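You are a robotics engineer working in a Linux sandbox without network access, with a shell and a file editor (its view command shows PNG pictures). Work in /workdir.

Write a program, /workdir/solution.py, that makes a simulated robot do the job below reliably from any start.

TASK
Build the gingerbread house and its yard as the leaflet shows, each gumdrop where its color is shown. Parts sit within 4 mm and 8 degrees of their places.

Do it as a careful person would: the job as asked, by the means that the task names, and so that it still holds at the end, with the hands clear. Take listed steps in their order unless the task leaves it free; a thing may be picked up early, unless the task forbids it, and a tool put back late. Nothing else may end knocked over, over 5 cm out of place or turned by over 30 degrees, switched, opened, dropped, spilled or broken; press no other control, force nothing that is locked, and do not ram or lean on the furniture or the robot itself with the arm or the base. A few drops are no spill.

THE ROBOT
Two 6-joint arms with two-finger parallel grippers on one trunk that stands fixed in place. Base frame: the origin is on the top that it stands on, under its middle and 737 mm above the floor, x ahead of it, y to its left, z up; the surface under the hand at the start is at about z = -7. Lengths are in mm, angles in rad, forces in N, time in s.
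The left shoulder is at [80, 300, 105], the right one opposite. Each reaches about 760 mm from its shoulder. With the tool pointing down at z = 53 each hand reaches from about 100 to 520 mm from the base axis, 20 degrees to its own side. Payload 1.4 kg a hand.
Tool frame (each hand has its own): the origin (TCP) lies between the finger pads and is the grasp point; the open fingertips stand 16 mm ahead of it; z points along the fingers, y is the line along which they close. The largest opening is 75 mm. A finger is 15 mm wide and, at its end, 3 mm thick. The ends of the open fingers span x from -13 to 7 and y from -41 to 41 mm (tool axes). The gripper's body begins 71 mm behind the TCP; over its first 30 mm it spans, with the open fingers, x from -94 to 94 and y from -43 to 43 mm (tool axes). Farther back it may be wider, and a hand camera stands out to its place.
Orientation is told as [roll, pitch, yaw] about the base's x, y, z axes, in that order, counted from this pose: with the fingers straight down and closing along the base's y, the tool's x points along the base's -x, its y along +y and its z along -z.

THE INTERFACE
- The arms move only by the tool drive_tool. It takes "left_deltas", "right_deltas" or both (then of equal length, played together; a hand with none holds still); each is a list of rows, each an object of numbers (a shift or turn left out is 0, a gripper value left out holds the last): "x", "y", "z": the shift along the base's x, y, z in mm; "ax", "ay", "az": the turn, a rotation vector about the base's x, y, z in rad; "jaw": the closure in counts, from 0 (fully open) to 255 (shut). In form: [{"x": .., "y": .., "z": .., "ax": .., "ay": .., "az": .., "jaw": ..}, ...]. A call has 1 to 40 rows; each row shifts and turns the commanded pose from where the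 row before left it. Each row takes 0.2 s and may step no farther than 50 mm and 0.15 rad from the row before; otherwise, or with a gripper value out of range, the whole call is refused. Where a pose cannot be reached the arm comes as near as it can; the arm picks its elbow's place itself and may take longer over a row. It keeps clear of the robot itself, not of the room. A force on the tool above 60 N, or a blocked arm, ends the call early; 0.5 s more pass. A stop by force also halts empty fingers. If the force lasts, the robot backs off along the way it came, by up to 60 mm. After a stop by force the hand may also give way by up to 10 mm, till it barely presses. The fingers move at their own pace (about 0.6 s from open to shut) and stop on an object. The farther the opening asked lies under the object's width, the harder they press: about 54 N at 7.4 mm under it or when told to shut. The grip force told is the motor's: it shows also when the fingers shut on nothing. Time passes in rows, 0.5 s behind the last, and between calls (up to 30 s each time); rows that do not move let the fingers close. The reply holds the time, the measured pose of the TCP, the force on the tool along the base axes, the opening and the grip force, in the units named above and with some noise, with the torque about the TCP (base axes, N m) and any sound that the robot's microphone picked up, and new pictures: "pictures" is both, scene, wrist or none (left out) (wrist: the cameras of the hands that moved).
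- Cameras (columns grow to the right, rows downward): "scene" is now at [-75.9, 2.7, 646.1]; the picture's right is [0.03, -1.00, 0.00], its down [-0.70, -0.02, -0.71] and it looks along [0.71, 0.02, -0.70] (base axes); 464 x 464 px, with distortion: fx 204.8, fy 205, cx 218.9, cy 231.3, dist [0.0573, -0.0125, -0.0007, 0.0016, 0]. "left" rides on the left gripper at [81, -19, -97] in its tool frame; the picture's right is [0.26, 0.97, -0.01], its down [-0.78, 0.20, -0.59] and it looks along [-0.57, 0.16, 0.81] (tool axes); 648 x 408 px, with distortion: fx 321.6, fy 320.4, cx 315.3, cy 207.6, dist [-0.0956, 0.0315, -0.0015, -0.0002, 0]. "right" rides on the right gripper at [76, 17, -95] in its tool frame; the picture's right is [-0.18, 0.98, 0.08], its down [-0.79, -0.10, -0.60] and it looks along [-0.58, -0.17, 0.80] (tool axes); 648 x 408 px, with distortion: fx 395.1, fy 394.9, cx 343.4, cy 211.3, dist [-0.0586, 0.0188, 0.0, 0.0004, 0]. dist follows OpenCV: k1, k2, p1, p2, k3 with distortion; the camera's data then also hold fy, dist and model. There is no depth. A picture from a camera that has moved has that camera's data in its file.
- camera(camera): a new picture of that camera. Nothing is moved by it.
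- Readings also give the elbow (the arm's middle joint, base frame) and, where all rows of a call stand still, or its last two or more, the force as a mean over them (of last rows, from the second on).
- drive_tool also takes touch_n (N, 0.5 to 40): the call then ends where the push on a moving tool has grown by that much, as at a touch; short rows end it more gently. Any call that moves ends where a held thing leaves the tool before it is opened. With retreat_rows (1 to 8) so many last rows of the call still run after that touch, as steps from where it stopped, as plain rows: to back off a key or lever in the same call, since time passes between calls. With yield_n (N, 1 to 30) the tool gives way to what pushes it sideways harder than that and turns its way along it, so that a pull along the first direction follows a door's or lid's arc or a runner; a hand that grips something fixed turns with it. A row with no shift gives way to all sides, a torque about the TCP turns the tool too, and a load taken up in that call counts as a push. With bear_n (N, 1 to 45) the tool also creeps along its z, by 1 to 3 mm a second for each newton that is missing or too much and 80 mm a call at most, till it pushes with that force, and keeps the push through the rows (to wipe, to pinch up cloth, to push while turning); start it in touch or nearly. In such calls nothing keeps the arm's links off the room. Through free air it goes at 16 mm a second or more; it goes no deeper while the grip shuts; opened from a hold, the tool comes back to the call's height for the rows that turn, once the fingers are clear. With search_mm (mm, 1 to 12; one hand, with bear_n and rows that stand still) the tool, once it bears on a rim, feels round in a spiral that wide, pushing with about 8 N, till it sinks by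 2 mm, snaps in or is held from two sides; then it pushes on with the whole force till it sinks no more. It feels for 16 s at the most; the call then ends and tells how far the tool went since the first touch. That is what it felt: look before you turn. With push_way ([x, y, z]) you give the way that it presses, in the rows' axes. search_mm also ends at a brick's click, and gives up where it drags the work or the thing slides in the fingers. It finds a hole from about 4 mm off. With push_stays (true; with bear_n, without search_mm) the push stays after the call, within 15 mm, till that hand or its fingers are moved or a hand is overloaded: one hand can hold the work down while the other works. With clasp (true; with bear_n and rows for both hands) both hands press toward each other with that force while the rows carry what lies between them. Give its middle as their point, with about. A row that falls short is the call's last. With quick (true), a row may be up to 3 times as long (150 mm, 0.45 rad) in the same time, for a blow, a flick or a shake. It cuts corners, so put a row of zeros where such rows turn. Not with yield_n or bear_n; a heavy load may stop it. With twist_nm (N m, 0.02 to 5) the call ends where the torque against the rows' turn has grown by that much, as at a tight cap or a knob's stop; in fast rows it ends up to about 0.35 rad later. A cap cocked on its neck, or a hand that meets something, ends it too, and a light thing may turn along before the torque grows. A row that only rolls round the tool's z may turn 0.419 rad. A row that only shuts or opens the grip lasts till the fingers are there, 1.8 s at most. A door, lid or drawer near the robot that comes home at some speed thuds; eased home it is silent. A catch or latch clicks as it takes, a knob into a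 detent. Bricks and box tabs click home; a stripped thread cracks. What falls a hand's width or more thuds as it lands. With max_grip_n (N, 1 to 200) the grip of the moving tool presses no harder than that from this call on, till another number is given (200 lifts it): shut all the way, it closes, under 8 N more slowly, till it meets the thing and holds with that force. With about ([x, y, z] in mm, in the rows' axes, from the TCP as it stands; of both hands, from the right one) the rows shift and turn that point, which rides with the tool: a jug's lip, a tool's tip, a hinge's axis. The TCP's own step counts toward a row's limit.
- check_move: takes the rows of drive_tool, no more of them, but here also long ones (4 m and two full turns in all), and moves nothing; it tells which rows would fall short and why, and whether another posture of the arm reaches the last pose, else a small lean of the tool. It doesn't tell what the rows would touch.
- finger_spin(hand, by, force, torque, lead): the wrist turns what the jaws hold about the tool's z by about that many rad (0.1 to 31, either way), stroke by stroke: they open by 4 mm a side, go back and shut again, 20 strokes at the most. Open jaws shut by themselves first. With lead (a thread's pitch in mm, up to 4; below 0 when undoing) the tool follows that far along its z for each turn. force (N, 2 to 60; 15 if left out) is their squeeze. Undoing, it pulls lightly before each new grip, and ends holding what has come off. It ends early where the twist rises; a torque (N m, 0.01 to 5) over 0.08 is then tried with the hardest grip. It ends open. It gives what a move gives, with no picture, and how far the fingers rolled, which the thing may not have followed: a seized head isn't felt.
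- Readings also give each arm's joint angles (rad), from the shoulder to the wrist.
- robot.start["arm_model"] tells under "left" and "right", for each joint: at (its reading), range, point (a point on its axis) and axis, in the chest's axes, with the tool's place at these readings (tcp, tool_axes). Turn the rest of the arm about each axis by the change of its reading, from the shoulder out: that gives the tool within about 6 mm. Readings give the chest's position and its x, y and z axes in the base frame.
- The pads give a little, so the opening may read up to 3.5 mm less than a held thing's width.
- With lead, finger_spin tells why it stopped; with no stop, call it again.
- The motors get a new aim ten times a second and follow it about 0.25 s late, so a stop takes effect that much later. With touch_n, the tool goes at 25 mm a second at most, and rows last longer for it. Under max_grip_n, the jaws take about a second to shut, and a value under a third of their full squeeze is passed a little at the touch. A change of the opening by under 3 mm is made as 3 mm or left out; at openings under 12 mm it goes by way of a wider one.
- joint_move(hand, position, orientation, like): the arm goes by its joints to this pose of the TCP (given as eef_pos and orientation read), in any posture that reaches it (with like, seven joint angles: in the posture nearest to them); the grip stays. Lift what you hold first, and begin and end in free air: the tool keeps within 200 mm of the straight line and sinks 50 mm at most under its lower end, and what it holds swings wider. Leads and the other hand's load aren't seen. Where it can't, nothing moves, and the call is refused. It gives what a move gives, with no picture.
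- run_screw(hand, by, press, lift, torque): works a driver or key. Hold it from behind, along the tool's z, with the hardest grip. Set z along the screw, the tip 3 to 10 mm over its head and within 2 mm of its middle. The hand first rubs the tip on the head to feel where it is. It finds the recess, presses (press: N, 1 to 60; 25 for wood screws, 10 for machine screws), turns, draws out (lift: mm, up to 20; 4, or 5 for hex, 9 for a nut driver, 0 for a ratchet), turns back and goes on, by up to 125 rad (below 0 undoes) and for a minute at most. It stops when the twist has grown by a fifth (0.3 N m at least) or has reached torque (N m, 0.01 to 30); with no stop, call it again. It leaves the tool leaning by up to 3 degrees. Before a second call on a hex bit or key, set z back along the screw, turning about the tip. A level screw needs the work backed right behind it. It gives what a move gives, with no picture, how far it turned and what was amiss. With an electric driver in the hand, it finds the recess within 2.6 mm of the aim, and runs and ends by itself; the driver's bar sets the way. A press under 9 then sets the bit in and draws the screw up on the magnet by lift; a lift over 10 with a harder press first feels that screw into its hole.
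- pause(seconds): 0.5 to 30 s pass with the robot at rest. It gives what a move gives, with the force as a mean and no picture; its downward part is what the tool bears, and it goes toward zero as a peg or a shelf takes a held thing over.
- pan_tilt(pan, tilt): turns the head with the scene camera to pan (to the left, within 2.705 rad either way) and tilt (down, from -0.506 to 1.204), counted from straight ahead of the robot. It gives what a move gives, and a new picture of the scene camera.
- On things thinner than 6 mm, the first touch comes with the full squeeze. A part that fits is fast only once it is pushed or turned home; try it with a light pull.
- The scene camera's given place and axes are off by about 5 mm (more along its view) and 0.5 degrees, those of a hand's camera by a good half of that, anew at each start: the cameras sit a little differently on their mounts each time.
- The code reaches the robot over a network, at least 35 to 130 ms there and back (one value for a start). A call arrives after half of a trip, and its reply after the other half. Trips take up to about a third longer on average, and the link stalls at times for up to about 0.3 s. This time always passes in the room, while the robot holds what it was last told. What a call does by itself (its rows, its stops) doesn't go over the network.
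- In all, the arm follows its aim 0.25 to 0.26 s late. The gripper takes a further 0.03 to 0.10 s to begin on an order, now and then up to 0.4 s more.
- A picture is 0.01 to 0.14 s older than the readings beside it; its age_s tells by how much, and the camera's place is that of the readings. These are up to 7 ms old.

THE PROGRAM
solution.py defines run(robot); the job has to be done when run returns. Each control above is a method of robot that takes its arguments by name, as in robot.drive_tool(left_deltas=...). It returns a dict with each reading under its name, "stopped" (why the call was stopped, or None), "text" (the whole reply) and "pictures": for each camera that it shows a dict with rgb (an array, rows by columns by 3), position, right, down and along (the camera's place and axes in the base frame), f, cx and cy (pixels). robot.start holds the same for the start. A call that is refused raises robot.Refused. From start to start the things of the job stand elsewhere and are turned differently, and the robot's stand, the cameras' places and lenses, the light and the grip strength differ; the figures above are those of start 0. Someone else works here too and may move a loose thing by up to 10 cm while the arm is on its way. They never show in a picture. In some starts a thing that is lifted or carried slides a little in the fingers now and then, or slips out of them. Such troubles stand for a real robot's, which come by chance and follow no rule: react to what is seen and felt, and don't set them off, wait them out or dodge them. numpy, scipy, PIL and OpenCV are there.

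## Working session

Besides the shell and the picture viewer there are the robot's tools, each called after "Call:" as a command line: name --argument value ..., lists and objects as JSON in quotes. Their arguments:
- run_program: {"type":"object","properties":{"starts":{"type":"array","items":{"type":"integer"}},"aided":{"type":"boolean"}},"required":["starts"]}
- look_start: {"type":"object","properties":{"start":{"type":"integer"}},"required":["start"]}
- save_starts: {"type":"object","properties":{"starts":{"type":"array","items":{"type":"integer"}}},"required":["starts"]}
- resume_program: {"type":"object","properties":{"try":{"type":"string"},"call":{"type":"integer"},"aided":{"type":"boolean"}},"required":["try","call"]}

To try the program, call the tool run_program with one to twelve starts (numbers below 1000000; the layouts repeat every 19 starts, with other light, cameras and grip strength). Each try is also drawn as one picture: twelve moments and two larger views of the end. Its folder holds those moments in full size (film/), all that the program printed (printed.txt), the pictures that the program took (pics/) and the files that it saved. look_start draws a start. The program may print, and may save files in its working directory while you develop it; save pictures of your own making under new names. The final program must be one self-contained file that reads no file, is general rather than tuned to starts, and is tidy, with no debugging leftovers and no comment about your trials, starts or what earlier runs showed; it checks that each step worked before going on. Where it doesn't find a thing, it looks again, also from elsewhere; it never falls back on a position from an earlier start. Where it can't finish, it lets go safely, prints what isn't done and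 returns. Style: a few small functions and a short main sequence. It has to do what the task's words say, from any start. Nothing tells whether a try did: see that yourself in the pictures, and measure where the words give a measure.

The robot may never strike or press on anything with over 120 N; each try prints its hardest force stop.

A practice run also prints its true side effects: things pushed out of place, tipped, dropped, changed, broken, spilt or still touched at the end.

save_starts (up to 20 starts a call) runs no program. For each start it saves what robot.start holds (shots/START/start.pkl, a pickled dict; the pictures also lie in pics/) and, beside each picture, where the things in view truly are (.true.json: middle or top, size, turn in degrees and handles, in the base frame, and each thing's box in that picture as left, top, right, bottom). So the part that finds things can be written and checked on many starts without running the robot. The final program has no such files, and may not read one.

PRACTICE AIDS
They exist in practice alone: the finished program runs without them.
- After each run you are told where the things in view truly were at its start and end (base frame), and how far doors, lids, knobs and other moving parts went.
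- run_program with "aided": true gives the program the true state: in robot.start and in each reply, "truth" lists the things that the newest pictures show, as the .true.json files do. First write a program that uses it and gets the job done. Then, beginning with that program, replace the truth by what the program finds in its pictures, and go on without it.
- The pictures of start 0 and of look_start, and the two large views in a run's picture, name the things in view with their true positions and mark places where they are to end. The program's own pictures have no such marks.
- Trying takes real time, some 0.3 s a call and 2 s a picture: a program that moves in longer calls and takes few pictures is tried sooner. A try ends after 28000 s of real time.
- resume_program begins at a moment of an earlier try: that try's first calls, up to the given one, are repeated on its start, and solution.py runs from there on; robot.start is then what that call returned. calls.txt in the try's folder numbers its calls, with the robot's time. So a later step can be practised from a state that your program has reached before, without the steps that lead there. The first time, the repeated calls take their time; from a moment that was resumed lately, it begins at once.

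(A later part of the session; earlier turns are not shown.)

```bash
cd /workdir && cat src/60_bench* src/65_survey* src/90_main*
```

```text
# ---------------------------------------------------------------- moving about and looking

def viewpoints(count=12000):
    """Ways to look at a point: the hand's turn, the point's direction from the camera, a factor on the distance."""
    pitch, side, roll, farther = RANDOM.uniform((-1.5, -1.1, -2, -0.3), (0.4, 1.1, 2, 0.5), (count, 4)).T
    spots = RANDOM.choice(unit(grid((-0.38, 0.38), [-0.16], [1])), count)
    return turned(Y, pitch) @ turned(X, side) @ turned(Z, roll) @ FINGERS_DOWN, spots, np.exp(farther)


HAND_TURNS, SPOTS, FARTHER = viewpoints()
WAYS = (turned(Z, 2.4 * np.arange(150)) @ turned(Y, np.arccos(np.linspace(-1, 0, 150))))[:, :3, 2]


class Bench:
    """The two arms and all that is known to stand round them."""

    def __init__(self, robot):
        cake_pose = find_cake(View(robot.start["pictures"]["scene"]))
        self.arms = [Arm(robot, side, cake_pose) for side in ("left", "right")]
        self.parts, self.avoided = [], []
        beads = [Thing(Balls(each[:, :3] + (each[0, 4] - each[0, 3]) * Z, each[:, 3])) for each in BEADS]
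        self.fixtures = [Thing(Block(low, high)) for low, high in FIXTURES + RACKS + ROOM_WALLS]
        self.fixtures += [Thing(Block(low, high), inv(cake_pose)) for low, high in ROBOT_BODY]
        self.fixtures += [Thing(Block((-3, -240, -20), (150, 250, 330)), LEAFLET)] + beads
        self.cake = [self.fixtures[2]] + beads

    def rebase(self, shift):
        """Reckon everything from the cake board's new place, after it has slid with what stands on it."""
        for arm in self.arms:
            arm.base = sized(inv(shift), 1 / arm.per_mm) @ arm.base
        for thing in self.fixtures + [part for part in self.parts if ground(part.middle) < 0]:
            if thing not in self.cake:
                thing.pose = inv(shift) @ thing.pose

    def other(self, arm):
        return self.arms[arm is self.arms[0]]

    def others(self, part):
        return [each for each in self.parts if each is not part]

    def scenery(self, part):
        """All that stands still while a part is moved."""
        return self.fixtures + self.avoided + self.others(part)

    @contextmanager
    def avoiding(self, things):
        """Keep clear of these things too, for a while."""
        self.avoided = things
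        try:
            yield
        finally:
            self.avoided = []

    def gaps(self, arm, joints):
        """How near the arm comes to anything, itself included, at each of these readings."""
        (centres, radii), other = arm.body(joints), self.other(arm)
        things = self.scenery(arm.held) + [other.as_thing(other.joints, 1.3)]
        return np.minimum(clearance(things, centres[..., 3:, :], radii[3:]), gap_to_itself(centres, radii))

    def route(self, arm, start, goal):
        """The stops of a short way between two readings that keeps clear of everything."""
        shares = grid(*[(0, 0.15, 0.35, 0.65, 1)] * 2)[:, :, None]
        shares = np.r_[shares, RANDOM.uniform(0, 1, (150, 2, 1))]
        ends = np.array([start, goal])
        stops = ends + shares * ((0, -0.2, -0.25, -0.3, 0, 0) - ends) * (0, 1, 1, 1, 0.5, 0)
        stops[25:] += RANDOM.normal(0, 0.15, stops[25:].shape)
        stops = stops.clip(*JOINT_RANGE + [[0.02], [-0.02]])
        for index in np.argsort(shares.sum((1, 2)) + (np.arange(len(shares)) >= 25) * 2, kind="stable"):
            way = np.r_[[start], stops[index][shares[index, :, 0] > 0], [goal]]
            path = np.vstack([np.linspace(a, b, int(abs(b - a).max() / 0.03) + 3) for a, b in zip(way, way[1:])])
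            gaps, spots = self.gaps(arm, path), arm.frames(path)[:, 6, :3, 3]
            needed = (gaps[[0, -1]] - 2 + 0.1 * cdist(spots, spots[[0, -1]])).min(1).clip(max=16)
            if (gaps >= needed).all():
                return way[1:]
        if start is arm.parked or goal is arm.parked:
            raise Trouble(f"the {arm.side} arm has no free way")
        return np.r_[self.route(arm, start, arm.parked), self.route(arm, arm.parked, goal)]

    def travel(self, arm, goal):
        arm.meant = goal
        for _ in range(2):
            if arm.swing_through(self.route(arm, arm.joints, goal), 0.6 if arm.held else 1):
                return arm.trim(0.3)
        raise Trouble(f"the {arm.side} arm was stopped on its way")

    def picture(self, arm):
        view = arm.picture()
        for corners in itertools.chain(*(each.hulls() for each in self.arms)):
            view.cover(corners)
        return view

    def viewpoint(self, arm, point, distance, dislike):
        """The readings from which to look at a point; dislike is a cost for each of the ways."""
        turns = turned(Z, np.arctan2(*(point - arm.base[:3, 3] * arm.per_mm)[1::-1])) @ HAND_TURNS
        cameras = turns @ arm.mount
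        ways = np.einsum("nij,nj->ni", cameras[:, :3, :3], SPOTS)
        joints, margin = arm.reach(pose(point - ways * distance * FARTHER[:, None] - cameras[:, :3, 3]) @ turns)
        costs = (dislike[(ways @ WAYS.T).argmax(1)] + abs(np.log(FARTHER))
                 + 0.03 * abs(joints - arm.joints).sum(1) + arm.reluctance(joints) + barred(margin < 0.06))
        best = cheapest(costs, lambda chosen: barred(self.gaps(arm, joints[chosen]) < 20))[0]
        if best is None:
            raise Trouble(f"the {arm.side} arm has no place to look from")
        return joints[best]

    def look(self, arm, point, distance, dislike):
        self.travel(arm, self.viewpoint(arm, point, distance, dislike))
        return self.picture(arm)

    def park(self, arm):
        if abs(arm.joints - arm.parked).max() > 0.1:
            self.travel(arm, arm.parked)

    def nearest_arm(self, point):
        """The arm that stands nearest to a point, with the other one out of its way."""
        arm = min(self.arms, key=lambda each: norm(each.base[:3, 3] * each.per_mm - point))
        self.park(self.other(arm))
        return arm


# ---------------------------------------------------------------- getting to know the bench

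# The hand's pitch, lean and roll, and the camera's least distance from the cake board.
CALIBRATION_POSES = ((-0.2, 0, 0, 310), (-0.5, 0, 0.3, 290), (-0.45, -0.45, 1.4, 270), (-0.5, 0.45, -1.4, 270),
                     (-0.3, 0.3, -0.7, 190), (-0.1, 0, 0, 190), (-0.4, -0.2, 0.9, 190), (-0.5, -0.1, -1.7, 190),
                     (-0.5, 0.1, 1.7, 190))
AREA = np.array([(-240, -560, TABLE_Z), (260, 500, 110)])
FLOOR = grid(np.arange(-190, 221, 25), np.arange(-500, 451, 25), [5])


def learn_colours(arm, views):
    """Take the camera's colour cast from the icing, and then the tones of the wood and of the table."""
    def seen(height):
        points = grid(np.arange(-170, 171, 7), np.arange(-480, 481, 7), [height])
        points = points[ground(points) == height]
        return np.vstack([sample(view.log, view.pixels(points[view.shows(points)])) for view in views])

    icing = seen(0)
    arm.cast = np.median(icing - icing.mean(1, keepdims=True), 0)
    arm.backdrop = [np.median(tones_of(seen(height) - arm.cast), 0) for height in (WOOD_Z, TABLE_Z)]


def calibrate_arm(bench, arm):
    """Look at the cake board's beads in many postures, and fit the arm's errors to what is seen."""
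    ahead, views = unit(-arm.base[:3, 3] * (X + Y)), []
    for index, (pitch, lean, roll, nearest) in enumerate(CALIBRATION_POSES):
        turn = turned(Z, np.arctan2(ahead[1], ahead[0])) @ turned(Y, pitch) @ turned(X, lean) @ turned(Z, roll) @ FINGERS_DOWN
        point = -10 * X if nearest > 200 else -45 * X + 40 * np.cross(Z, ahead) * (-1) ** index
        reaches = np.outer(np.arange(nearest, 500, 10), unit(Z - 0.2 * Y))
        joints, margin = arm.reach(pose(point - carry(turn @ arm.mount, reaches)) @ turn)
        usable = (margin > 0.03) & (bench.gaps(arm, joints) > 24)
        if usable.any():
            bench.travel(arm, joints[usable.argmax()])
            views.append(bench.picture(arm))
            fit = locate_camera(views[-1], [], BEAD_SEARCHES[len(arm.sightings) > 3:], [6] * 3 + [0.06] * 3, views[-1].pose)
            if fit.quality > 0.4:
                arm.add_sighting(views[-1], fit.information)
                calibrate(bench.arms)
    bench.park(arm)
    if len(arm.sightings) < 4:
        raise Trouble(f"the {arm.side} camera can't make out the cake board")
    learn_colours(arm, views)


def fresh_slant(point, views):
    """A cost for each way of looking at a point, low for slanting ways from which it hasn't been seen."""
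    earlier = [unit(point - view.eye) for view in views if view.shows(point[None])[0]]
    return 2 * abs(WAYS[:, 2] + 0.8) + sum(np.exp(5 * (WAYS @ way - 1)) for way in earlier)


def hiddenness(thing, others):
    """A cost for each way of looking at a thing, low where much of it shows."""
    skin = thing.shape.skin[:40]
    points = np.tile(carry(thing.pose, skin[:, :3]), (len(WAYS), 1))
    shown = ((-WAYS @ thing.pose[:3, :3] @ skin[:, 3:6].T).clip(0) * skin[:, 6]).ravel()
    for other in others:
        rows = np.flatnonzero(shown)
        shown[rows] *= ~other.hides(points[rows], points[rows] - 200 * WAYS[rows // len(skin)])
    areas = shown.reshape(len(WAYS), -1).sum(1)
    return -np.log(areas / (areas.max() + 1e-6) + 0.05)


def located(bench, view):
    """The view, with its pose corrected by as much of the cake board as it shows."""
    if locate_camera(view, bench.parts, BEAD_SEARCHES[2:], [1] * 3 + [0.003] * 3, view.pose).quality > 0.4:
        view.slack = 0.5
    return view


def overview(bench, point, views):
    """A picture of the cake board round a point on it, from outside."""
    return bench.look(bench.nearest_arm(point), point, 250, fresh_slant(point, views) + WAYS @ point / 100)


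def follow_cake(bench, side):
    """Look from one side whether the cake board has slid, and go by its new place if the other side shows that too."""
    starts, shifts = pose(*np.hsplit(grid(*[np.arange(-24, 25, 8)] * 2, [0], [0], [0], (-0.07, 0, 0.07)), 2)), []
    for point in grid([-60], (70 * side, -70 * side), [20]):
        quality, shift = cake_shift(overview(bench, point, []), bench.parts, starts)
        if quality < 0.4 or norm(shift * np.repeat((1, 100), 3)) < 2:
            return
        shifts.append(shift)
    bench.rebase(pose(*np.split(np.mean(shifts, 0), 2)))


def look_at(bench, thing, others, views, arm=None):
    """One more picture of a thing, from a side that the views haven't shown."""
    distance = 150 + 1.3 * norm(thing.shape.high - thing.shape.middle)
    dislike = fresh_slant(thing.middle, views) + hiddenness(thing, others + bench.fixtures[1:3])
    return bench.look(arm or bench.nearest_arm(thing.middle), thing.middle, distance, dislike)


def explore(bench, views, interest):
    """One more picture of that part of the floor which is of interest and has been seen least."""
    seen = sum(view.shows(FLOOR, bench.parts) * ramp(norm(FLOOR - view.eye, axis=1), 520, 380) for view in views)
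    point = FLOOR[(np.exp(-(cdist(FLOOR, FLOOR) / 110) ** 2) @ (interest * 0.3 ** seen)).argmax()]
    return bench.look(bench.nearest_arm(point), point, 300, fresh_slant(point, views) - 0.4 * abs(WAYS[:, 0]))


def find_parts(bench, interest, looks):
    """Look round for the parts of the kit that aren't known; what stays doubtful is looked at again when it is needed."""
    views, doubtful = [], []
    for attempt in range(5):
        for thing in doubtful[:3]:
            with suppress(Trouble):
                views.append(look_at(bench, thing, bench.parts, views))
        for _ in range(looks if attempt == 0 else 2):
            with suppress(Trouble):
                views.append(explore(bench, views, interest))
        doubtful = []
        for index, kind in enumerate(KIT):
            for loose in (False, False, True)[:2 + (attempt > 0)]:
                if sum(part.shape is kind for part in bench.parts) == KIT[:index].count(kind):
                    thing = Search(kind, views[-18:], bench.parts).within(*AREA, loose)
                    if thing.sure:
                        bench.parts.append(thing)
                    doubtful = [each for each in doubtful if each.shape is not kind] + [thing] * (not thing.sure)
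        if not doubtful:
            break
    bench.parts += [thing for thing in doubtful if thing.likely]


def refind(part, views, others, reach):
    """The best fit for a part in new views, within a reach of where it was."""
    search = Search(part.shape, views, others)
    corners = carry(part.pose, part.shape.skin[:200, :3])
    box = corners.min(0) - reach, corners.max(0) + reach
    best = max(search.judge(part.pose, RESTING), search.within(*box), key=lambda thing: thing.merit)
    best = search.polish(best, RESTING)
    loose = search.judge(best.pose, LOOSE) if best.sure else search.within(*box, loose=True)
    tilted = loose.pose[2, :3] @ best.pose[2, :3] < np.cos(0.06)
    return loose if tilted and loose.merit > best.merit + 0.03 else best


def inspect(bench, part):
    """Measure a part from close by; False if it isn't there."""
    others, views = bench.others(part), []
    for count in (2, 1, 1):
        for _ in range(count):
            views.append(located(bench, look_at(bench, part, others, views)))
        found = refind(part, views, others, 30)
        stayed = norm(found.middle - part.middle) < 15
        if found.likely and found.match > 0:
            part.pose = found.pose
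        if found.sure and stayed or not found.likely and count == 1:
            break
    return part.pose is found.pose


def look_again(bench, part):
    """Search for a part that has gone from its place, near by at first."""
    bench.parts.remove(part)
    with bench.avoiding([Thing(Block(AREA[0], (*AREA[1, :2], part.shape.high[2] + WOOD_Z)))]):
        find_parts(bench, 0.01 + np.exp(-(norm((FLOOR - part.middle)[:, :2], axis=1) / 110) ** 2), 3)


def read_leaflet(bench):
    """The colours of the gumdrops' places, as the leaflet's view from above shows them."""
    hues = {RED: 0.35, YELLOW: 1.35, GREEN: 2.2, PURPLE: -0.6}
    spots = carry(LEAFLET, grid([0], np.arange(-190, 0, 0.5), np.arange(10, 70, 0.5)))
    middle, views = spots.mean(0), []
    for _ in range(5):
        views.append(bench.look(bench.nearest_arm(middle), middle, 230, fresh_slant(middle, views) - 2 * WAYS @ LEAFLET[:3, 0]))
        view = views[-1]
        red, green, blue = np.exp(sample(view.log, view.pixels(spots)) - view.cast).T * view.shows(spots)
        chroma = cv2.blur(np.c_[red - green, green - blue].reshape(380, 120, 2), (5, 5)) @ (1, 1j)
        dots = {colour: np.float32(abs(chroma) * ramp(abs(np.angle(chroma * np.exp(-1j * hue))), 0.75, 0.25))
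                for colour, hue in hues.items()}
        places = np.int32((0.59 * (GUMDROPS_AT - GUMDROPS_AT.mean(0))).round())
        scores = {order: np.min([np.roll(cv2.dilate(dots[colour], np.ones((5, 5))), -place, (1, 0))
                                 for colour, place in zip(order, places)], 0).max() for order in itertools.permutations(hues)}
        second, best = sorted(scores, key=scores.get)[-2:]
        if scores[best] > 1.4 * scores[second] + 4:
            return best
    raise Trouble("can't read the gumdrops' colours in the leaflet")


def survey(bench):
    """Calibrate the arms and find the parts."""
    for arm in bench.arms:
        arm.swing_through([arm.joints + (0, -0.35, 0.1, -0.15, 0, 0), arm.parked])
        arm.set_jaws(4)
    with bench.avoiding([Thing(Block(low, high)) for low, high in STOCK]):
        for arm in bench.arms:
            calibrate_arm(bench, arm)
        find_parts(bench, np.ones(len(FLOOR)), 12)


# ---------------------------------------------------------------- the job

BEARS = {GABLE: (WALL, ROOF, RIDGE), WALL: (ROOF,), RIDGE: (CHIMNEY,)}


def sits(part, goal):
    """Whether a part is well at its goal, in one of its symmetric turns."""
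    off = inv(goal) @ part.pose
    cosines = [off[2, 2]] + [abs(off[0, 0])] * (len(HOLDS[part.shape].symmetries) == 2)
    return norm(carry(off, part.shape.middle) - part.shape.middle) < 3.3 and min(cosines) > np.cos(np.radians(7))


def spare_part(bench, place, plan):
    """The nearest of the loose parts that fit a place."""
    spare = [part for part in bench.parts if part.shape is place.kind and all(part is not each.part for each in plan)]
    return min(spare, key=lambda each: norm(each.middle - place.goal[:3, 3]), default=None)


def advance(bench, place, part):
    """Take a part one leg toward its place; True once it is seen to sit there."""
    follow_cake(bench, -1 if part and part.middle[1] < 0 else 1)
    if part is None:
        find_parts(bench, np.ones(len(FLOOR)), 6)
    elif place.tries % 5 == 0 or not inspect(bench, part):
        look_again(bench, part)
    elif sits(part, place.goal):
        return True
    else:
        leg = plan_move(bench, part, place.goal)
        take(bench, part, leg)
        return put(bench, leg.arm, leg.end, leg.lifts[1], leg.opening) and sits(part, place.goal)
    return False


def clear_hands(bench):
    """Set down what a hand still holds, and take both hands away."""
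    for arm in sorted(bench.arms * 3, key=lambda each: not each.held):
        with suppress(Trouble):
            if arm.held:
                set_aside(bench, arm)
            bench.park(arm)


def review(bench, plan):
    """Look the work over; a part that doesn't sit any more is loose again, unless it bears another one."""
    views, filled = [], [place for place in plan if place.part]
    with suppress(Trouble):
        follow_cake(bench, 1)
    for point in grid([-60], (70, -70), [20]).repeat(2, 0) + np.outer((0, 90, 0, 90), X):
        with suppress(Trouble):
            views.append(located(bench, overview(bench, point, views)))
    for place in filled:
        found = Search(place.kind, views, bench.others(place.part)).judge(place.part.pose, SETTLED)
        if not (found.likely and sits(found, place.goal)):
            with suppress(Trouble):
                place.done = inspect(bench, place.part) and sits(place.part, place.goal)
        if not place.done and not any(each.kind in BEARS.get(place.kind, ()) for each in filled):
            place.part = None


def build(bench, plan):
    """Fill the places in their order, and look the work over after each mishap and at the end."""
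    while place := next((each for each in plan if not each.part), None):
        place.tries += 1
        if place.tries > 16 or any(arm.held for arm in bench.arms):
            raise Trouble(f"the {place.kind.name} doesn't get to its place")
        part = spare_part(bench, place, plan)
        try:
            place.done = advance(bench, place, part)
        except Trouble as trouble:
            print(f"Trying again: {trouble}.")
            for arm in bench.arms:
                arm.failed.append(arm.meant)
            clear_hands(bench)
            review(bench, plan)
        if place.done:
            place.part = part
            for arm in bench.arms:
                arm.failed.clear()
            if all(each.part for each in plan):
                review(bench, plan)


def run(robot):
    bench, plan = Bench(robot), places(GUMDROPS)
    try:
        survey(bench)
        plan = places(read_leaflet(bench))
        build(bench, plan)
    except (Trouble, robot.Refused) as trouble:
        print(f"Stopped: {trouble}.")
    clear_hands(bench)
    missing = [place.kind.name for place in plan if not place.done]
    print("Not in place: " + ", ".join(missing) + "." if missing else "The house and its yard are built.")
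```

```bash
cd /workdir && cat src/00_head* src/30_cake* src/35_kit* src/70_plan* src/75_goals*
```

```text
"""Build the gingerbread house and its yard with two arms and their hand cameras.

Everything is reckoned in the cake board's frame (mm): the origin is the middle of the icing,
x points away from the robot, y to the left and z up. The icing beads serve as the target on
which the arms are calibrated. Parts are found and measured by fitting their shapes to pictures.
"""
import itertools
from contextlib import contextmanager, suppress
from functools import cached_property
from types import SimpleNamespace

import cv2
import numpy as np
from numpy.linalg import inv, norm
from scipy.linalg import block_diag
from scipy.spatial import KDTree
from scipy.spatial.distance import cdist
from scipy.spatial.transform import Rotation

X, Y, Z = np.eye(3)
RANDOM = np.random.default_rng(0)


class Trouble(Exception):
    """A step did not work; the message tells why."""


# ---------------------------------------------------------------- the cake board

ICING_HALF = (105.8, 125.0)
GABLE_X = (69.3, -11.65)
HOUSE_X = 28.83
TREE_AT, FENCE_AT, PUMPKIN_AT = (28.83, 100.2), (-88.7, 78.95), (-43.45, -78.9)
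GUMDROPS_AT = grid((-48.25, -84.85), (19.25, -19.25))


def groove(x, y, half, count, stop):
    """Beads (x, y, z, radius, half height) of two rows with a stop at each end."""
    spots = np.r_[grid((-6.35, 6.35), np.linspace(-half, half, count)), grid((-2.9, 2.9), (-stop, stop))]
    return np.c_[spots + (x, y), np.tile((3.66, 3.0, 3.97), (len(spots), 1))]


def ring(x, y, radius, count):
    angles = np.arange(count) * 2 * np.pi / count
    return np.c_[x + radius * np.sin(angles), y - radius * np.cos(angles), np.tile((2.3, 2.6, 2.7), (count, 1))]


def bead_heights(beads, points, eye):
    """At what share of its height a bead is met on the way from each point to the eye; 0 if none is."""
    radii = beads[:, [3, 3, 4]]
    start, way = (points[:, None] - beads[:, :3]) / radii, unit((eye - points)[:, None] / radii)
    along = -(start * way).sum(-1)
    inside = 0.98 - (start * start).sum(-1) + along * along
    heights = (along + np.sqrt(abs(inside))) * way[..., 2] * radii[:, 2] / (beads[:, 2] + beads[:, 4])
    return np.where(inside > 0, heights, 0).max(1).clip(0)


BEADS = ([groove(x, 0, 25.95, 12, 67.4) for x in GABLE_X] + [ring(*PUMPKIN_AT, 12.9, 17)]
         + [ring(x, y, 11.5, 15) for x, y in GUMDROPS_AT]
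         + [groove(TREE_AT[0], side * TREE_AT[1], 6.9, 4, 14.35) for side in (1, -1)]
         + [groove(FENCE_AT[0], side * FENCE_AT[1], 21.2, 10, 35.65) for side in (1, -1)])


def bead_patches(eye):
    """For each group of beads: points on the icing, and how bright each looks from the eye."""
    for beads in BEADS:
        low, high = beads.min(0) - 12, beads.max(0) + 12
        points = grid(np.arange(low[0], high[0], 2), np.arange(low[1], high[1], 2), [0])
        gaps = norm(points[:, None, :2] - beads[:, :2], axis=2)
        points, gaps = points[gaps.min(1) < 12], gaps[gaps.min(1) < 12]
        shade = 1 - 0.7 * np.tanh(0.5 * np.exp(-gaps ** 2 / 50).sum(1))
        heights = bead_heights(beads, points, eye)
        yield points, np.where(heights > 0, 0.25 + 0.7 * heights ** 2, shade)


def cake_contour(eye):
    """Points and tangents of the beads' outlines and of the icing's far edges."""
    found = []
    angles = np.arange(10)[:, None] * np.pi / 5
    for beads in BEADS:
        radii = beads[:, None, [3, 3, 4]]
        way = unit((eye - beads[:, None, :3]) / radii)
        across = unit(np.cross(way, (0.3, 0.1, 0)))
        rim = across * np.cos(angles) + np.cross(way, across) * np.sin(angles)
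        edge = np.concatenate([beads[:, None, :3] + rim * radii, np.cross(way, rim) * radii], 2).reshape(-1, 6)
        found.append(edge[(edge[:, 2] > 0.7) & (bead_heights(beads, edge[:, :3], eye) == 0)])
    corners = np.pad(rectangle(0, 0, *ICING_HALF), ((0, 0), (0, 1)))
    for start, end in zip(corners, np.roll(corners, -1, 0)):
        if np.cross(end - start, eye - start)[2] > 0:
            found.append(table(np.linspace(start, end, 62)[1:-1], end - start))
    found = np.vstack(found)
    return found[:, :3], unit(found[:, 3:])


def find_cake(view):
    """The cake board's rough pose in the base frame: a rectangle that is bluer than the wood round it."""
    blueness = view.log[..., 2] - view.log[..., 0]
    spots = grid(np.arange(-300, 301, 2), np.arange(-360, 361, 2), [0])
    best = (0, None)
    for yaw in np.radians(np.arange(-20, 21)):
        frame = pose((320, 0, 13), yaw * Z)
        top = sample(blueness, view.pixels(spots, frame)).reshape(301, 361)
        rises = [cv2.blur((np.roll(top, -2, axis) - np.roll(top, 2, axis)).clip(-0.3, 0.3), size)
                 for axis, size in enumerate([(121, 1), (1, 101)])]
        for scale in np.arange(0.94, 1.07, 0.015):
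            halves = np.int32((np.add(ICING_HALF, 5) * scale / 2).round())
            score = sum(np.roll(rises[i], halves[i], i) - np.roll(rises[i], -halves[i], i) for i in (0, 1))
            if score.max() > best[0]:
                best = (score.max(), frame @ pose(spots[score.argmax()]))
    return best[1]


# ---------------------------------------------------------------- the kit

WOOD_Z, TABLE_Z = -8.0, -20.0
ROBOT_BODY = ([((-200, -60, -20), (0, 60, 800)), ((-60, -45, -20), (56, 45, 155)), ((-150, -60, 560), (40, 60, 800))]
              + [((35, y - 42, -20), (118, y + 42, 140)) for y in (300, -300)]
              + [((20, y - 115, -20), (102, y + 115, 56)) for y in (300, -300)])
ROOM_WALLS = [((-700, 540, -20), (900, 700, 900)), ((350, -900, -20), (800, 700, 900))]
FIXTURES = [((-600, -900, -200), (600, 900, -20)), ((-125, -424, -50), (193, 424, -8)), ((-110.7, -130, -50), (110.7, 130, 0))]
RACKS = ([((x + side - 3, near, -20), (x + side + 3, far, 4)) for x, side in grid((-64, 4.5, 71.5, 138.5), (-6.5, 6.5))
          for near, far in ((203, 261), (346, 385))]
         + [((x - 25, y - 4, -20), (x + 25, y + 4, 0.5)) for x, y in grid((-63, 22), (-193, -261))]
         + [((96, y - 4, -20), (125, y + 4, 0.5)) for y in (-203, -251)] + [((111, -346, -20), (131, -326, 4))])
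STOCK = [((-150, 125, -20), (200, 480, 100)), ((-200, -520, -20), (220, 0, 35))]
LEAFLET = pose((203, 0, TABLE_Z), 0.61 * Y)


class Kind(Shape):
    """The shape of a part, with the stances in which it rests on a level top."""

    def __init__(self, name, tilts, *solids):
        super().__init__(*solids)
        self.name = name
        turns = turned(Y, np.radians(tilts)) @ pose(-self.middle)
        self.stances = pose(-carry(turns, self.edges[:, :3]).min(1) * Z) @ turns


def plate(name, half_outline, marks):
    """An upright piece of gingerbread that faces along x."""
    return Kind(name, (0, 90), Slab([mirrored(half_outline)], 6, GINGER, np.eye(4)[:, [1, 2, 0, 3]], marks))


def window(x, y, half_x, half_y):
    panes = [rectangle(x + i * (half_x - 0.65), y + j * (half_y - 0.65), half_x / 2 - 1.1, half_y / 2 - 1.1)
             for i, j in grid((0.5, -0.5), (0.5, -0.5))]
    return [(PIPING, rectangle(x, y, half_x, half_y))] + [(WAFER, pane) for pane in panes]


GABLE = plate("gable", [(63.7, 0), (63.7, 59.5), (57.6, 64.4), (52.6, 58), (43.7, 66), (42.6, 64), (42.6, 31.8), (35.1, 31.8),
               (35.1, 71.2), (33.5, 75.8), (10.3, 96.1), (2.6, 96.1), (2.6, 104.5), (1.6, 106.7)],
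              [(PIPING, rectangle(0, 27.9, 13.8, 20.1)), (RED, rectangle(0, 27.9, 12.1, 18.4)), *window(0, 68.55, 9, 8.75)]
              + [(PIPING, stroke((side * 12.1, 9.5), (-side * 12.1, 46.3), 1.1)) for side in (1, -1)]
              + [(PIPING, circle(side * (9.1 + 5.4 * i), 90.8 - 4.83 * i, 1.8)) for side in (1, -1) for i in range(5)])
WALL = plate("wall", [(35.5, 0), (36.7, 5), (36.7, 32), (44.3, 32), (44.3, 5), (45.5, 0), (57.8, 0), (57.8, 63.6)],
             window(16.95, 31.4, 10.05, 11.8) + window(-16.95, 31.4, 10.05, 11.8))
FENCE = plate("fence", [(31.8, 0), (31.8, 25), (27.3, 30.8), (22.65, 25), (22.65, 19.3), (18.3, 19.3), (18.3, 25), (13.65, 30.8),
               (9, 25), (9, 19.3), (4.65, 19.3), (4.65, 25), (0.1, 30.8)],
              [(PIPING, rectangle(13.65 * i, 15.5, 1.2, 11.3)) for i in range(-2, 3)] + [(PIPING, rectangle(0, 13.8, 30.4, 0.9))])
TREE = plate("tree", [(10.6, 0), (10.6, 13.6), (21.2, 13.6), (11.3, 32.6), (16.3, 32.6), (7.5, 49.6), (11.2, 49.6), (0.1, 69)],
             [(GREEN, mirrored([(18.5, 14.6), (9, 32.6), (14, 33), (5.2, 49.6), (8.9, 50), (0, 65)]))]
             + [(PIPING, circle(x, y, 2.3)) for x, y in mirrored([(8.5, 20.2), (0, 24.4), (4.2, 38.3), (0, 54)])])
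LATTICE = [(PIPING, stroke((x - 7.24, y - side * 6.25), (x + 7.24, y + side * 6.25), 1.3))
           for x, y, side in grid(np.arange(-3.5, 4) * 14.48, np.arange(-1.5, 2) * 12.5, (1, -1))]
ROOF = Kind("roof", [0], Slab([rectangle(0, 0, 59.4, 26.9)], 6, GINGER, pose(3 * Z), LATTICE, sides=[1]),
             Spun([(9.8, 5), (9.8, 18.3)], WHITE), Spun([(10.5, 10.5), (10.5, 13.8)], RED))
RIDGE = Kind("ridge", [0], Slab([rectangle(0, 0, 57.8, 10.5)] + [circle(x, 0, 4.3) for x in (-40.5, 0, 40.5)], 8.7, CHOCOLATE, pose(4.35 * Z)))
CHIMNEY = Kind("chimney", (0, 88, 180), Spun([(2.8, 0), (3.65, 2), (3.65, 11.2), (9.35, 11.2), (9.35, 39)], WAFER), Spun([(10.3, 38), (10.3, 41.3)], WHITE))
CHIMNEY.skin[CHIMNEY.skin[:, 7] == WHITE, 6] *= 8  # Only its cap tells it from wood in the shade.
PUMPKIN = Kind("pumpkin", [0], Spun([(7, 0), (11.5, 3), (13.5, 7), (13.9, 10), (13.4, 14), (11, 18), (6, 20.5)], ORANGE),
                Spun([(2, 19), (2, 25.5)], GREEN))
GUMDROPS = {colour: Kind(name + " gumdrop", (0, 92), Spun([(8.2, 0), (8, 7), (7.5, 11), (6, 15.5), (3, 18)], colour))
            for colour, name in {RED: "red", YELLOW: "yellow", GREEN: "green", PURPLE: "purple"}.items()}
KIT = [ROOF, ROOF, GABLE, GABLE, WALL, WALL, RIDGE, TREE, TREE, FENCE, FENCE, PUMPKIN, *GUMDROPS.values(), CHIMNEY]


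# ---------------------------------------------------------------- planning how to hold a part

# Points of a finger's pad in the tool's frame, the share by which the fingers open, and a cost for holding a part so.
PADS = np.array([(-3, 0, 5, 1, 0), (-2, 0, 9, 1, 0.1), (-1.5, 0, 12, 1, 0.3), (-1.5, 0, 14, 1, 0.7), (2.5, 0, 13.5, 1, 0.8),
                 (-6.5, 0, 13.5, 1, 0.8), (-1.5, 0, 14, 0.6, 1.1), (3.5, 0, 14.5, 0.6, 1.5), (-7, 0, 14.5, 0.6, 1.5)])
BACKED_OFF = pose(np.outer((0, 12, 24, 32, 40), -Z))


class Holds:
    """All the ways in which the fingers can hold one kind of part.

    A pinch is: its point, the way across the part (degrees about z, from x, and out of level),
    the width there, how much wider the fingers may open, and a cost. The entry is the depth of the part's seat."""

    def __init__(self, symmetry, force, entry, pinches):
        self.symmetries, self.force, self.entry = turned(Z, np.arange(symmetry) * 2 * np.pi / symmetry), force, entry
        flips = (-90, 90) if symmetry == 2 else [90]
        pinch, pad, flip, tilt = np.int32(grid(range(len(pinches)), range(len(PADS)), flips, range(-180, 180, 10))).T
        pinches, pads = np.array(pinches, float)[pinch], PADS[pad]
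        across, slant, self.widths, wider, costs = pinches.T[3:]
        turns = turned(Z, np.radians(across + flip)) @ turned(X, np.radians(slant)) @ turned(Y, np.radians(tilt))
        self.tools = pose(pinches[:, :3]) @ turns @ FINGERS_DOWN @ pose(-pads[:, :3])
        self.openings, self.costs = self.widths + wider * pads[:, 3], costs + pads[:, 4]


def faces(*points):
    return [(0, y, z, 0, 0, 6, 11, y / 60) for y, z in points]


HOLDS = {GABLE: Holds(2, 13, 8, faces((0, 88), (20, 76), (53, 50)) + [(0, 53.15, 46, 90, 0, 21.1, 4, 4)]),
         WALL: Holds(2, 13, 42, faces((0, 56), (15, 56)) + [(0, 51.05, 22, 90, 0, 13.5, 4, 4)]),
         FENCE: Holds(2, 13, 8, faces((0, 20), (13.65, 20)) + [(0, 0, 18, 90, 0, 63.6, 8, 4)]),
         TREE: Holds(2, 13, 8, faces((0, 52), (0, 42)) + [(0, 0, 33, 90, 0, 32.6, 10, 4)]),
         ROOF: Holds(2, 6, 7, [(0, 0, 13, across, 0, 18.2, 11, 0) for across in range(0, 180, 15)]),
         RIDGE: Holds(2, 9, 11, [(x, 0, 6, 90, 0, 21, 10, x / 60) for x in (0, 20)]),
         CHIMNEY: Holds(24, 3, 12, [(0, 0, z, 0, 0, 18.7, 11, 0) for z in (24, 30)]),
         PUMPKIN: Holds(24, 2.5, 5, [(0, 0, 10.5, 0, slant, 28, 10, abs(slant) / 12) for slant in (0, -15, 15)]),
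         **dict.fromkeys(GUMDROPS.values(), Holds(24, 2, 5, [(0, 0, 10, 0, 0, 15.5, 10, 0)]))}


def backed_off(arm, tool):
    """The pose from which the hand comes in to a hold; it lies nearer where the arm is at its limits."""
    poses = tool @ BACKED_OFF
    return poses[2 + (arm.reach(poses[3:])[1] > 0.03).sum()]


class Site:
    """What it costs one arm to take hold of a part, or to let go of it, at one pose."""

    def __init__(self, bench, arm, part, frame):
        self.arm, self.holds, self.things = arm, HOLDS[part.shape], bench.scenery(part)
        self.frames, lifts = frame @ self.holds.symmetries, pose(np.outer(np.arange(25, 121, 5), Z))
        self.lift = lifts[clearance(self.things, carry(lifts @ frame, part.shape.skin[:300, :3]), 0, 10).argmax()]
        self.things.append(Thing(part.shape, frame))
        tools = self.frames @ self.holds.tools[:, None]
        self.costs, downward = np.full(tools.shape[:2], np.inf), tools[..., 2, 2] < -0.25
        joints, margins = arm.reach(self.passages(tools[downward]))
        self.costs[downward] = (barred(margins[:, :-1].min(1) < 0.025) + 0.03 / margins.min(1).clip(0.025)
                                + 1 + tools[downward][:, 2, 2] + arm.reluctance(joints[:, 1]))
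        self.checked = np.isinf(self.costs)

    def passages(self, tools):
        """The poses that the hand passes on its way in and out."""
        lifted = [sized(self.lift, share) @ tools for share in (0.4, 1)]
        return np.stack([tools @ back for back in BACKED_OFF[:3]] + lifted + [tools @ BACKED_OFF[-1]], 1)

    def full_costs(self, rows):
        """The least cost of each of these holds, with what it adds that things stand near or in the camera's way."""
        which, turns = np.nonzero(~self.checked[rows])
        if len(which):
            joints = self.arm.joints_for(self.passages(self.frames[turns] @ self.holds.tools[rows[which]]))
            openings = np.c_[self.holds.openings, self.holds.widths + 1][rows[which]].repeat((joints.shape[1], 1), 1)
            centres, radii = self.arm.balls(np.hstack([joints, joints[:, :1]]), openings)
            gaps = np.minimum(clearance(self.things[:-1], centres[..., 3:, :], 1.25 * radii[3:], 8).min(1),
                              clearance(self.things[-1:], centres[:, :3], radii, 8).min(1) * 2)
            gaps = np.minimum(gaps, gap_to_itself(centres, radii).min(1) / 3 - 1)
            self.costs[rows[which], turns] += barred(gaps < -1) + np.interp(gaps, (-1, 0.5, 1.5, 3, 8), (7, 1.5, 0.65, 0.25, 0))
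            eyes = (self.arm.frames(joints[:, 1])[:, 6] @ self.arm.mount)[:, :3, 3]
            sight = np.linspace(self.things[-1].middle + 10 * Z, eyes, 12, axis=1)[:, 1:]
            self.costs[rows[which], turns] += ramp(clearance(self.things[:-1], sight, 0, 10), 9, 3)
            self.checked[rows] = True
        return self.costs[rows].min(1)


def plan_leg(start, end):
    """The best hold for taking a part from one site to another; its cost is infinite if there is none."""
    holds = start.holds
    rough = start.costs.min(1) + end.costs.min(1)
    best, cost = cheapest(holds.costs + rough, lambda rows: start.full_costs(rows) + end.full_costs(rows) - rough[rows])
    if best is None:
        return SimpleNamespace(cost=cost)
    turn = holds.symmetries[start.costs[best].argmin()]
    return SimpleNamespace(arm=start.arm, hold=turn @ holds.tools[best], width=holds.widths[best], opening=holds.openings[best],
                           end=end.frames[end.costs[best].argmin()] @ inv(turn), lifts=(start.lift, end.lift), cost=cost)


def stages(bench, part, count=600):
    """Poses in which the part can stand on a free, level spot beside the cake board; the freest come first."""
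    spots = RANDOM.uniform((-200, -400, 0), (180, 400, 0), (count, 3))
    frames = pose(spots + np.outer(ground(spots), Z)) @ turned(Z, RANDOM.uniform(0, 2 * np.pi, count))
    under = ground(carry(frames, grid(*zip(part.shape.low - 12, part.shape.high + 12))))
    gaps = clearance(bench.scenery(part)[2:], carry(frames, part.shape.skin[:150, :3]), 0, 40)
    usable = (np.ptp(under, axis=1) == 0) & (gaps > 12)
    return frames[usable][np.argsort((abs(spots[:, 1]) / 12 - under[:, 0] / 2 - gaps + RANDOM.uniform(0, 30, count))[usable])]


def plan_move(bench, part, goal):
    """The next leg of a part's way: to its goal or, where that is awkward, to a spot where it can be taken anew.

    A gumdrop that lies is set down leaning, so that it tips onto its base."""
    def sites(frame):
        return [Site(bench, arm, part, frame) for arm in bench.arms]

    def best_leg(starts, ends):
        return min(map(plan_leg, starts, ends), key=lambda leg: leg.cost)

    starts, ends, spots = sites(part.pose), sites(goal), stages(bench, part)
    stance = min(part.shape.stances, key=lambda each: abs(each[2, 2] - part.pose[2, 2]))
    lies = stance[2, 2] < 0.5
    lean = pose(4 * Z, 0.5 * Y) if lies and part.shape in GUMDROPS.values() else np.eye(4)
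    # Detours: how the part is set down, how it then rests, where it goes next (if not to its goal), and a cost.
    detours = [(stage @ lean, stage, None, 0) for stage in spots[:30] if part.shape is not CHIMNEY]
    if lies:
        detours += [(stage @ stance, stage @ stance, stage @ lean if lean[2, 3] else None, 3) for stage in spots[:20]]
    best = best_leg(starts, ends)
    least = best.cost - 1
    for tried, (down, rest, onward, extra) in enumerate(detours):
        if least < 1.5 + 0.25 * tried:
            break
        middles = sites(rest)
        later = best_leg(middles, ends if onward is None else sites(onward)).cost + extra
        if later < least:
            first = best_leg(starts, middles if np.allclose(down, rest) else sites(down))
            if first.cost + later < least:
                best, least = first, first.cost + later
    if np.isinf(best.cost):
        raise Trouble(f"no hand can take the {part.shape.name} to its place")
    return best


def places(colours):
    """The places to be filled, in the leaflet's order; a place gets its part once that sits there."""
    def at(x, y, z=0.0):
        return pose((x, y, z))

    sides = (1, -1)
    goals = ([(GABLE, at(x, 0)) for x in GABLE_X]
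             + [(WALL, at(HOUSE_X, side * 38.85) @ turned(Z, np.pi / 2)) for side in sides[::-1]]
             + [(ROOF, at(HOUSE_X, side * 32.6, 76) @ turned(X, side * np.radians(-42))) for side in sides]
             + [(RIDGE, at(HOUSE_X, 0, 96.1)), (CHIMNEY, at(HOUSE_X, 0, 93.6))]
             + [(kind, at(x, side * y)) for kind, (x, y) in ((FENCE, FENCE_AT), (TREE, TREE_AT)) for side in sides]
             + [(PUMPKIN, at(*PUMPKIN_AT))] + [(GUMDROPS[colour], at(*spot)) for colour, spot in zip(colours, GUMDROPS_AT)])
    return [SimpleNamespace(kind=kind, goal=goal, part=None, done=False, tries=0) for kind, goal in goals]
```

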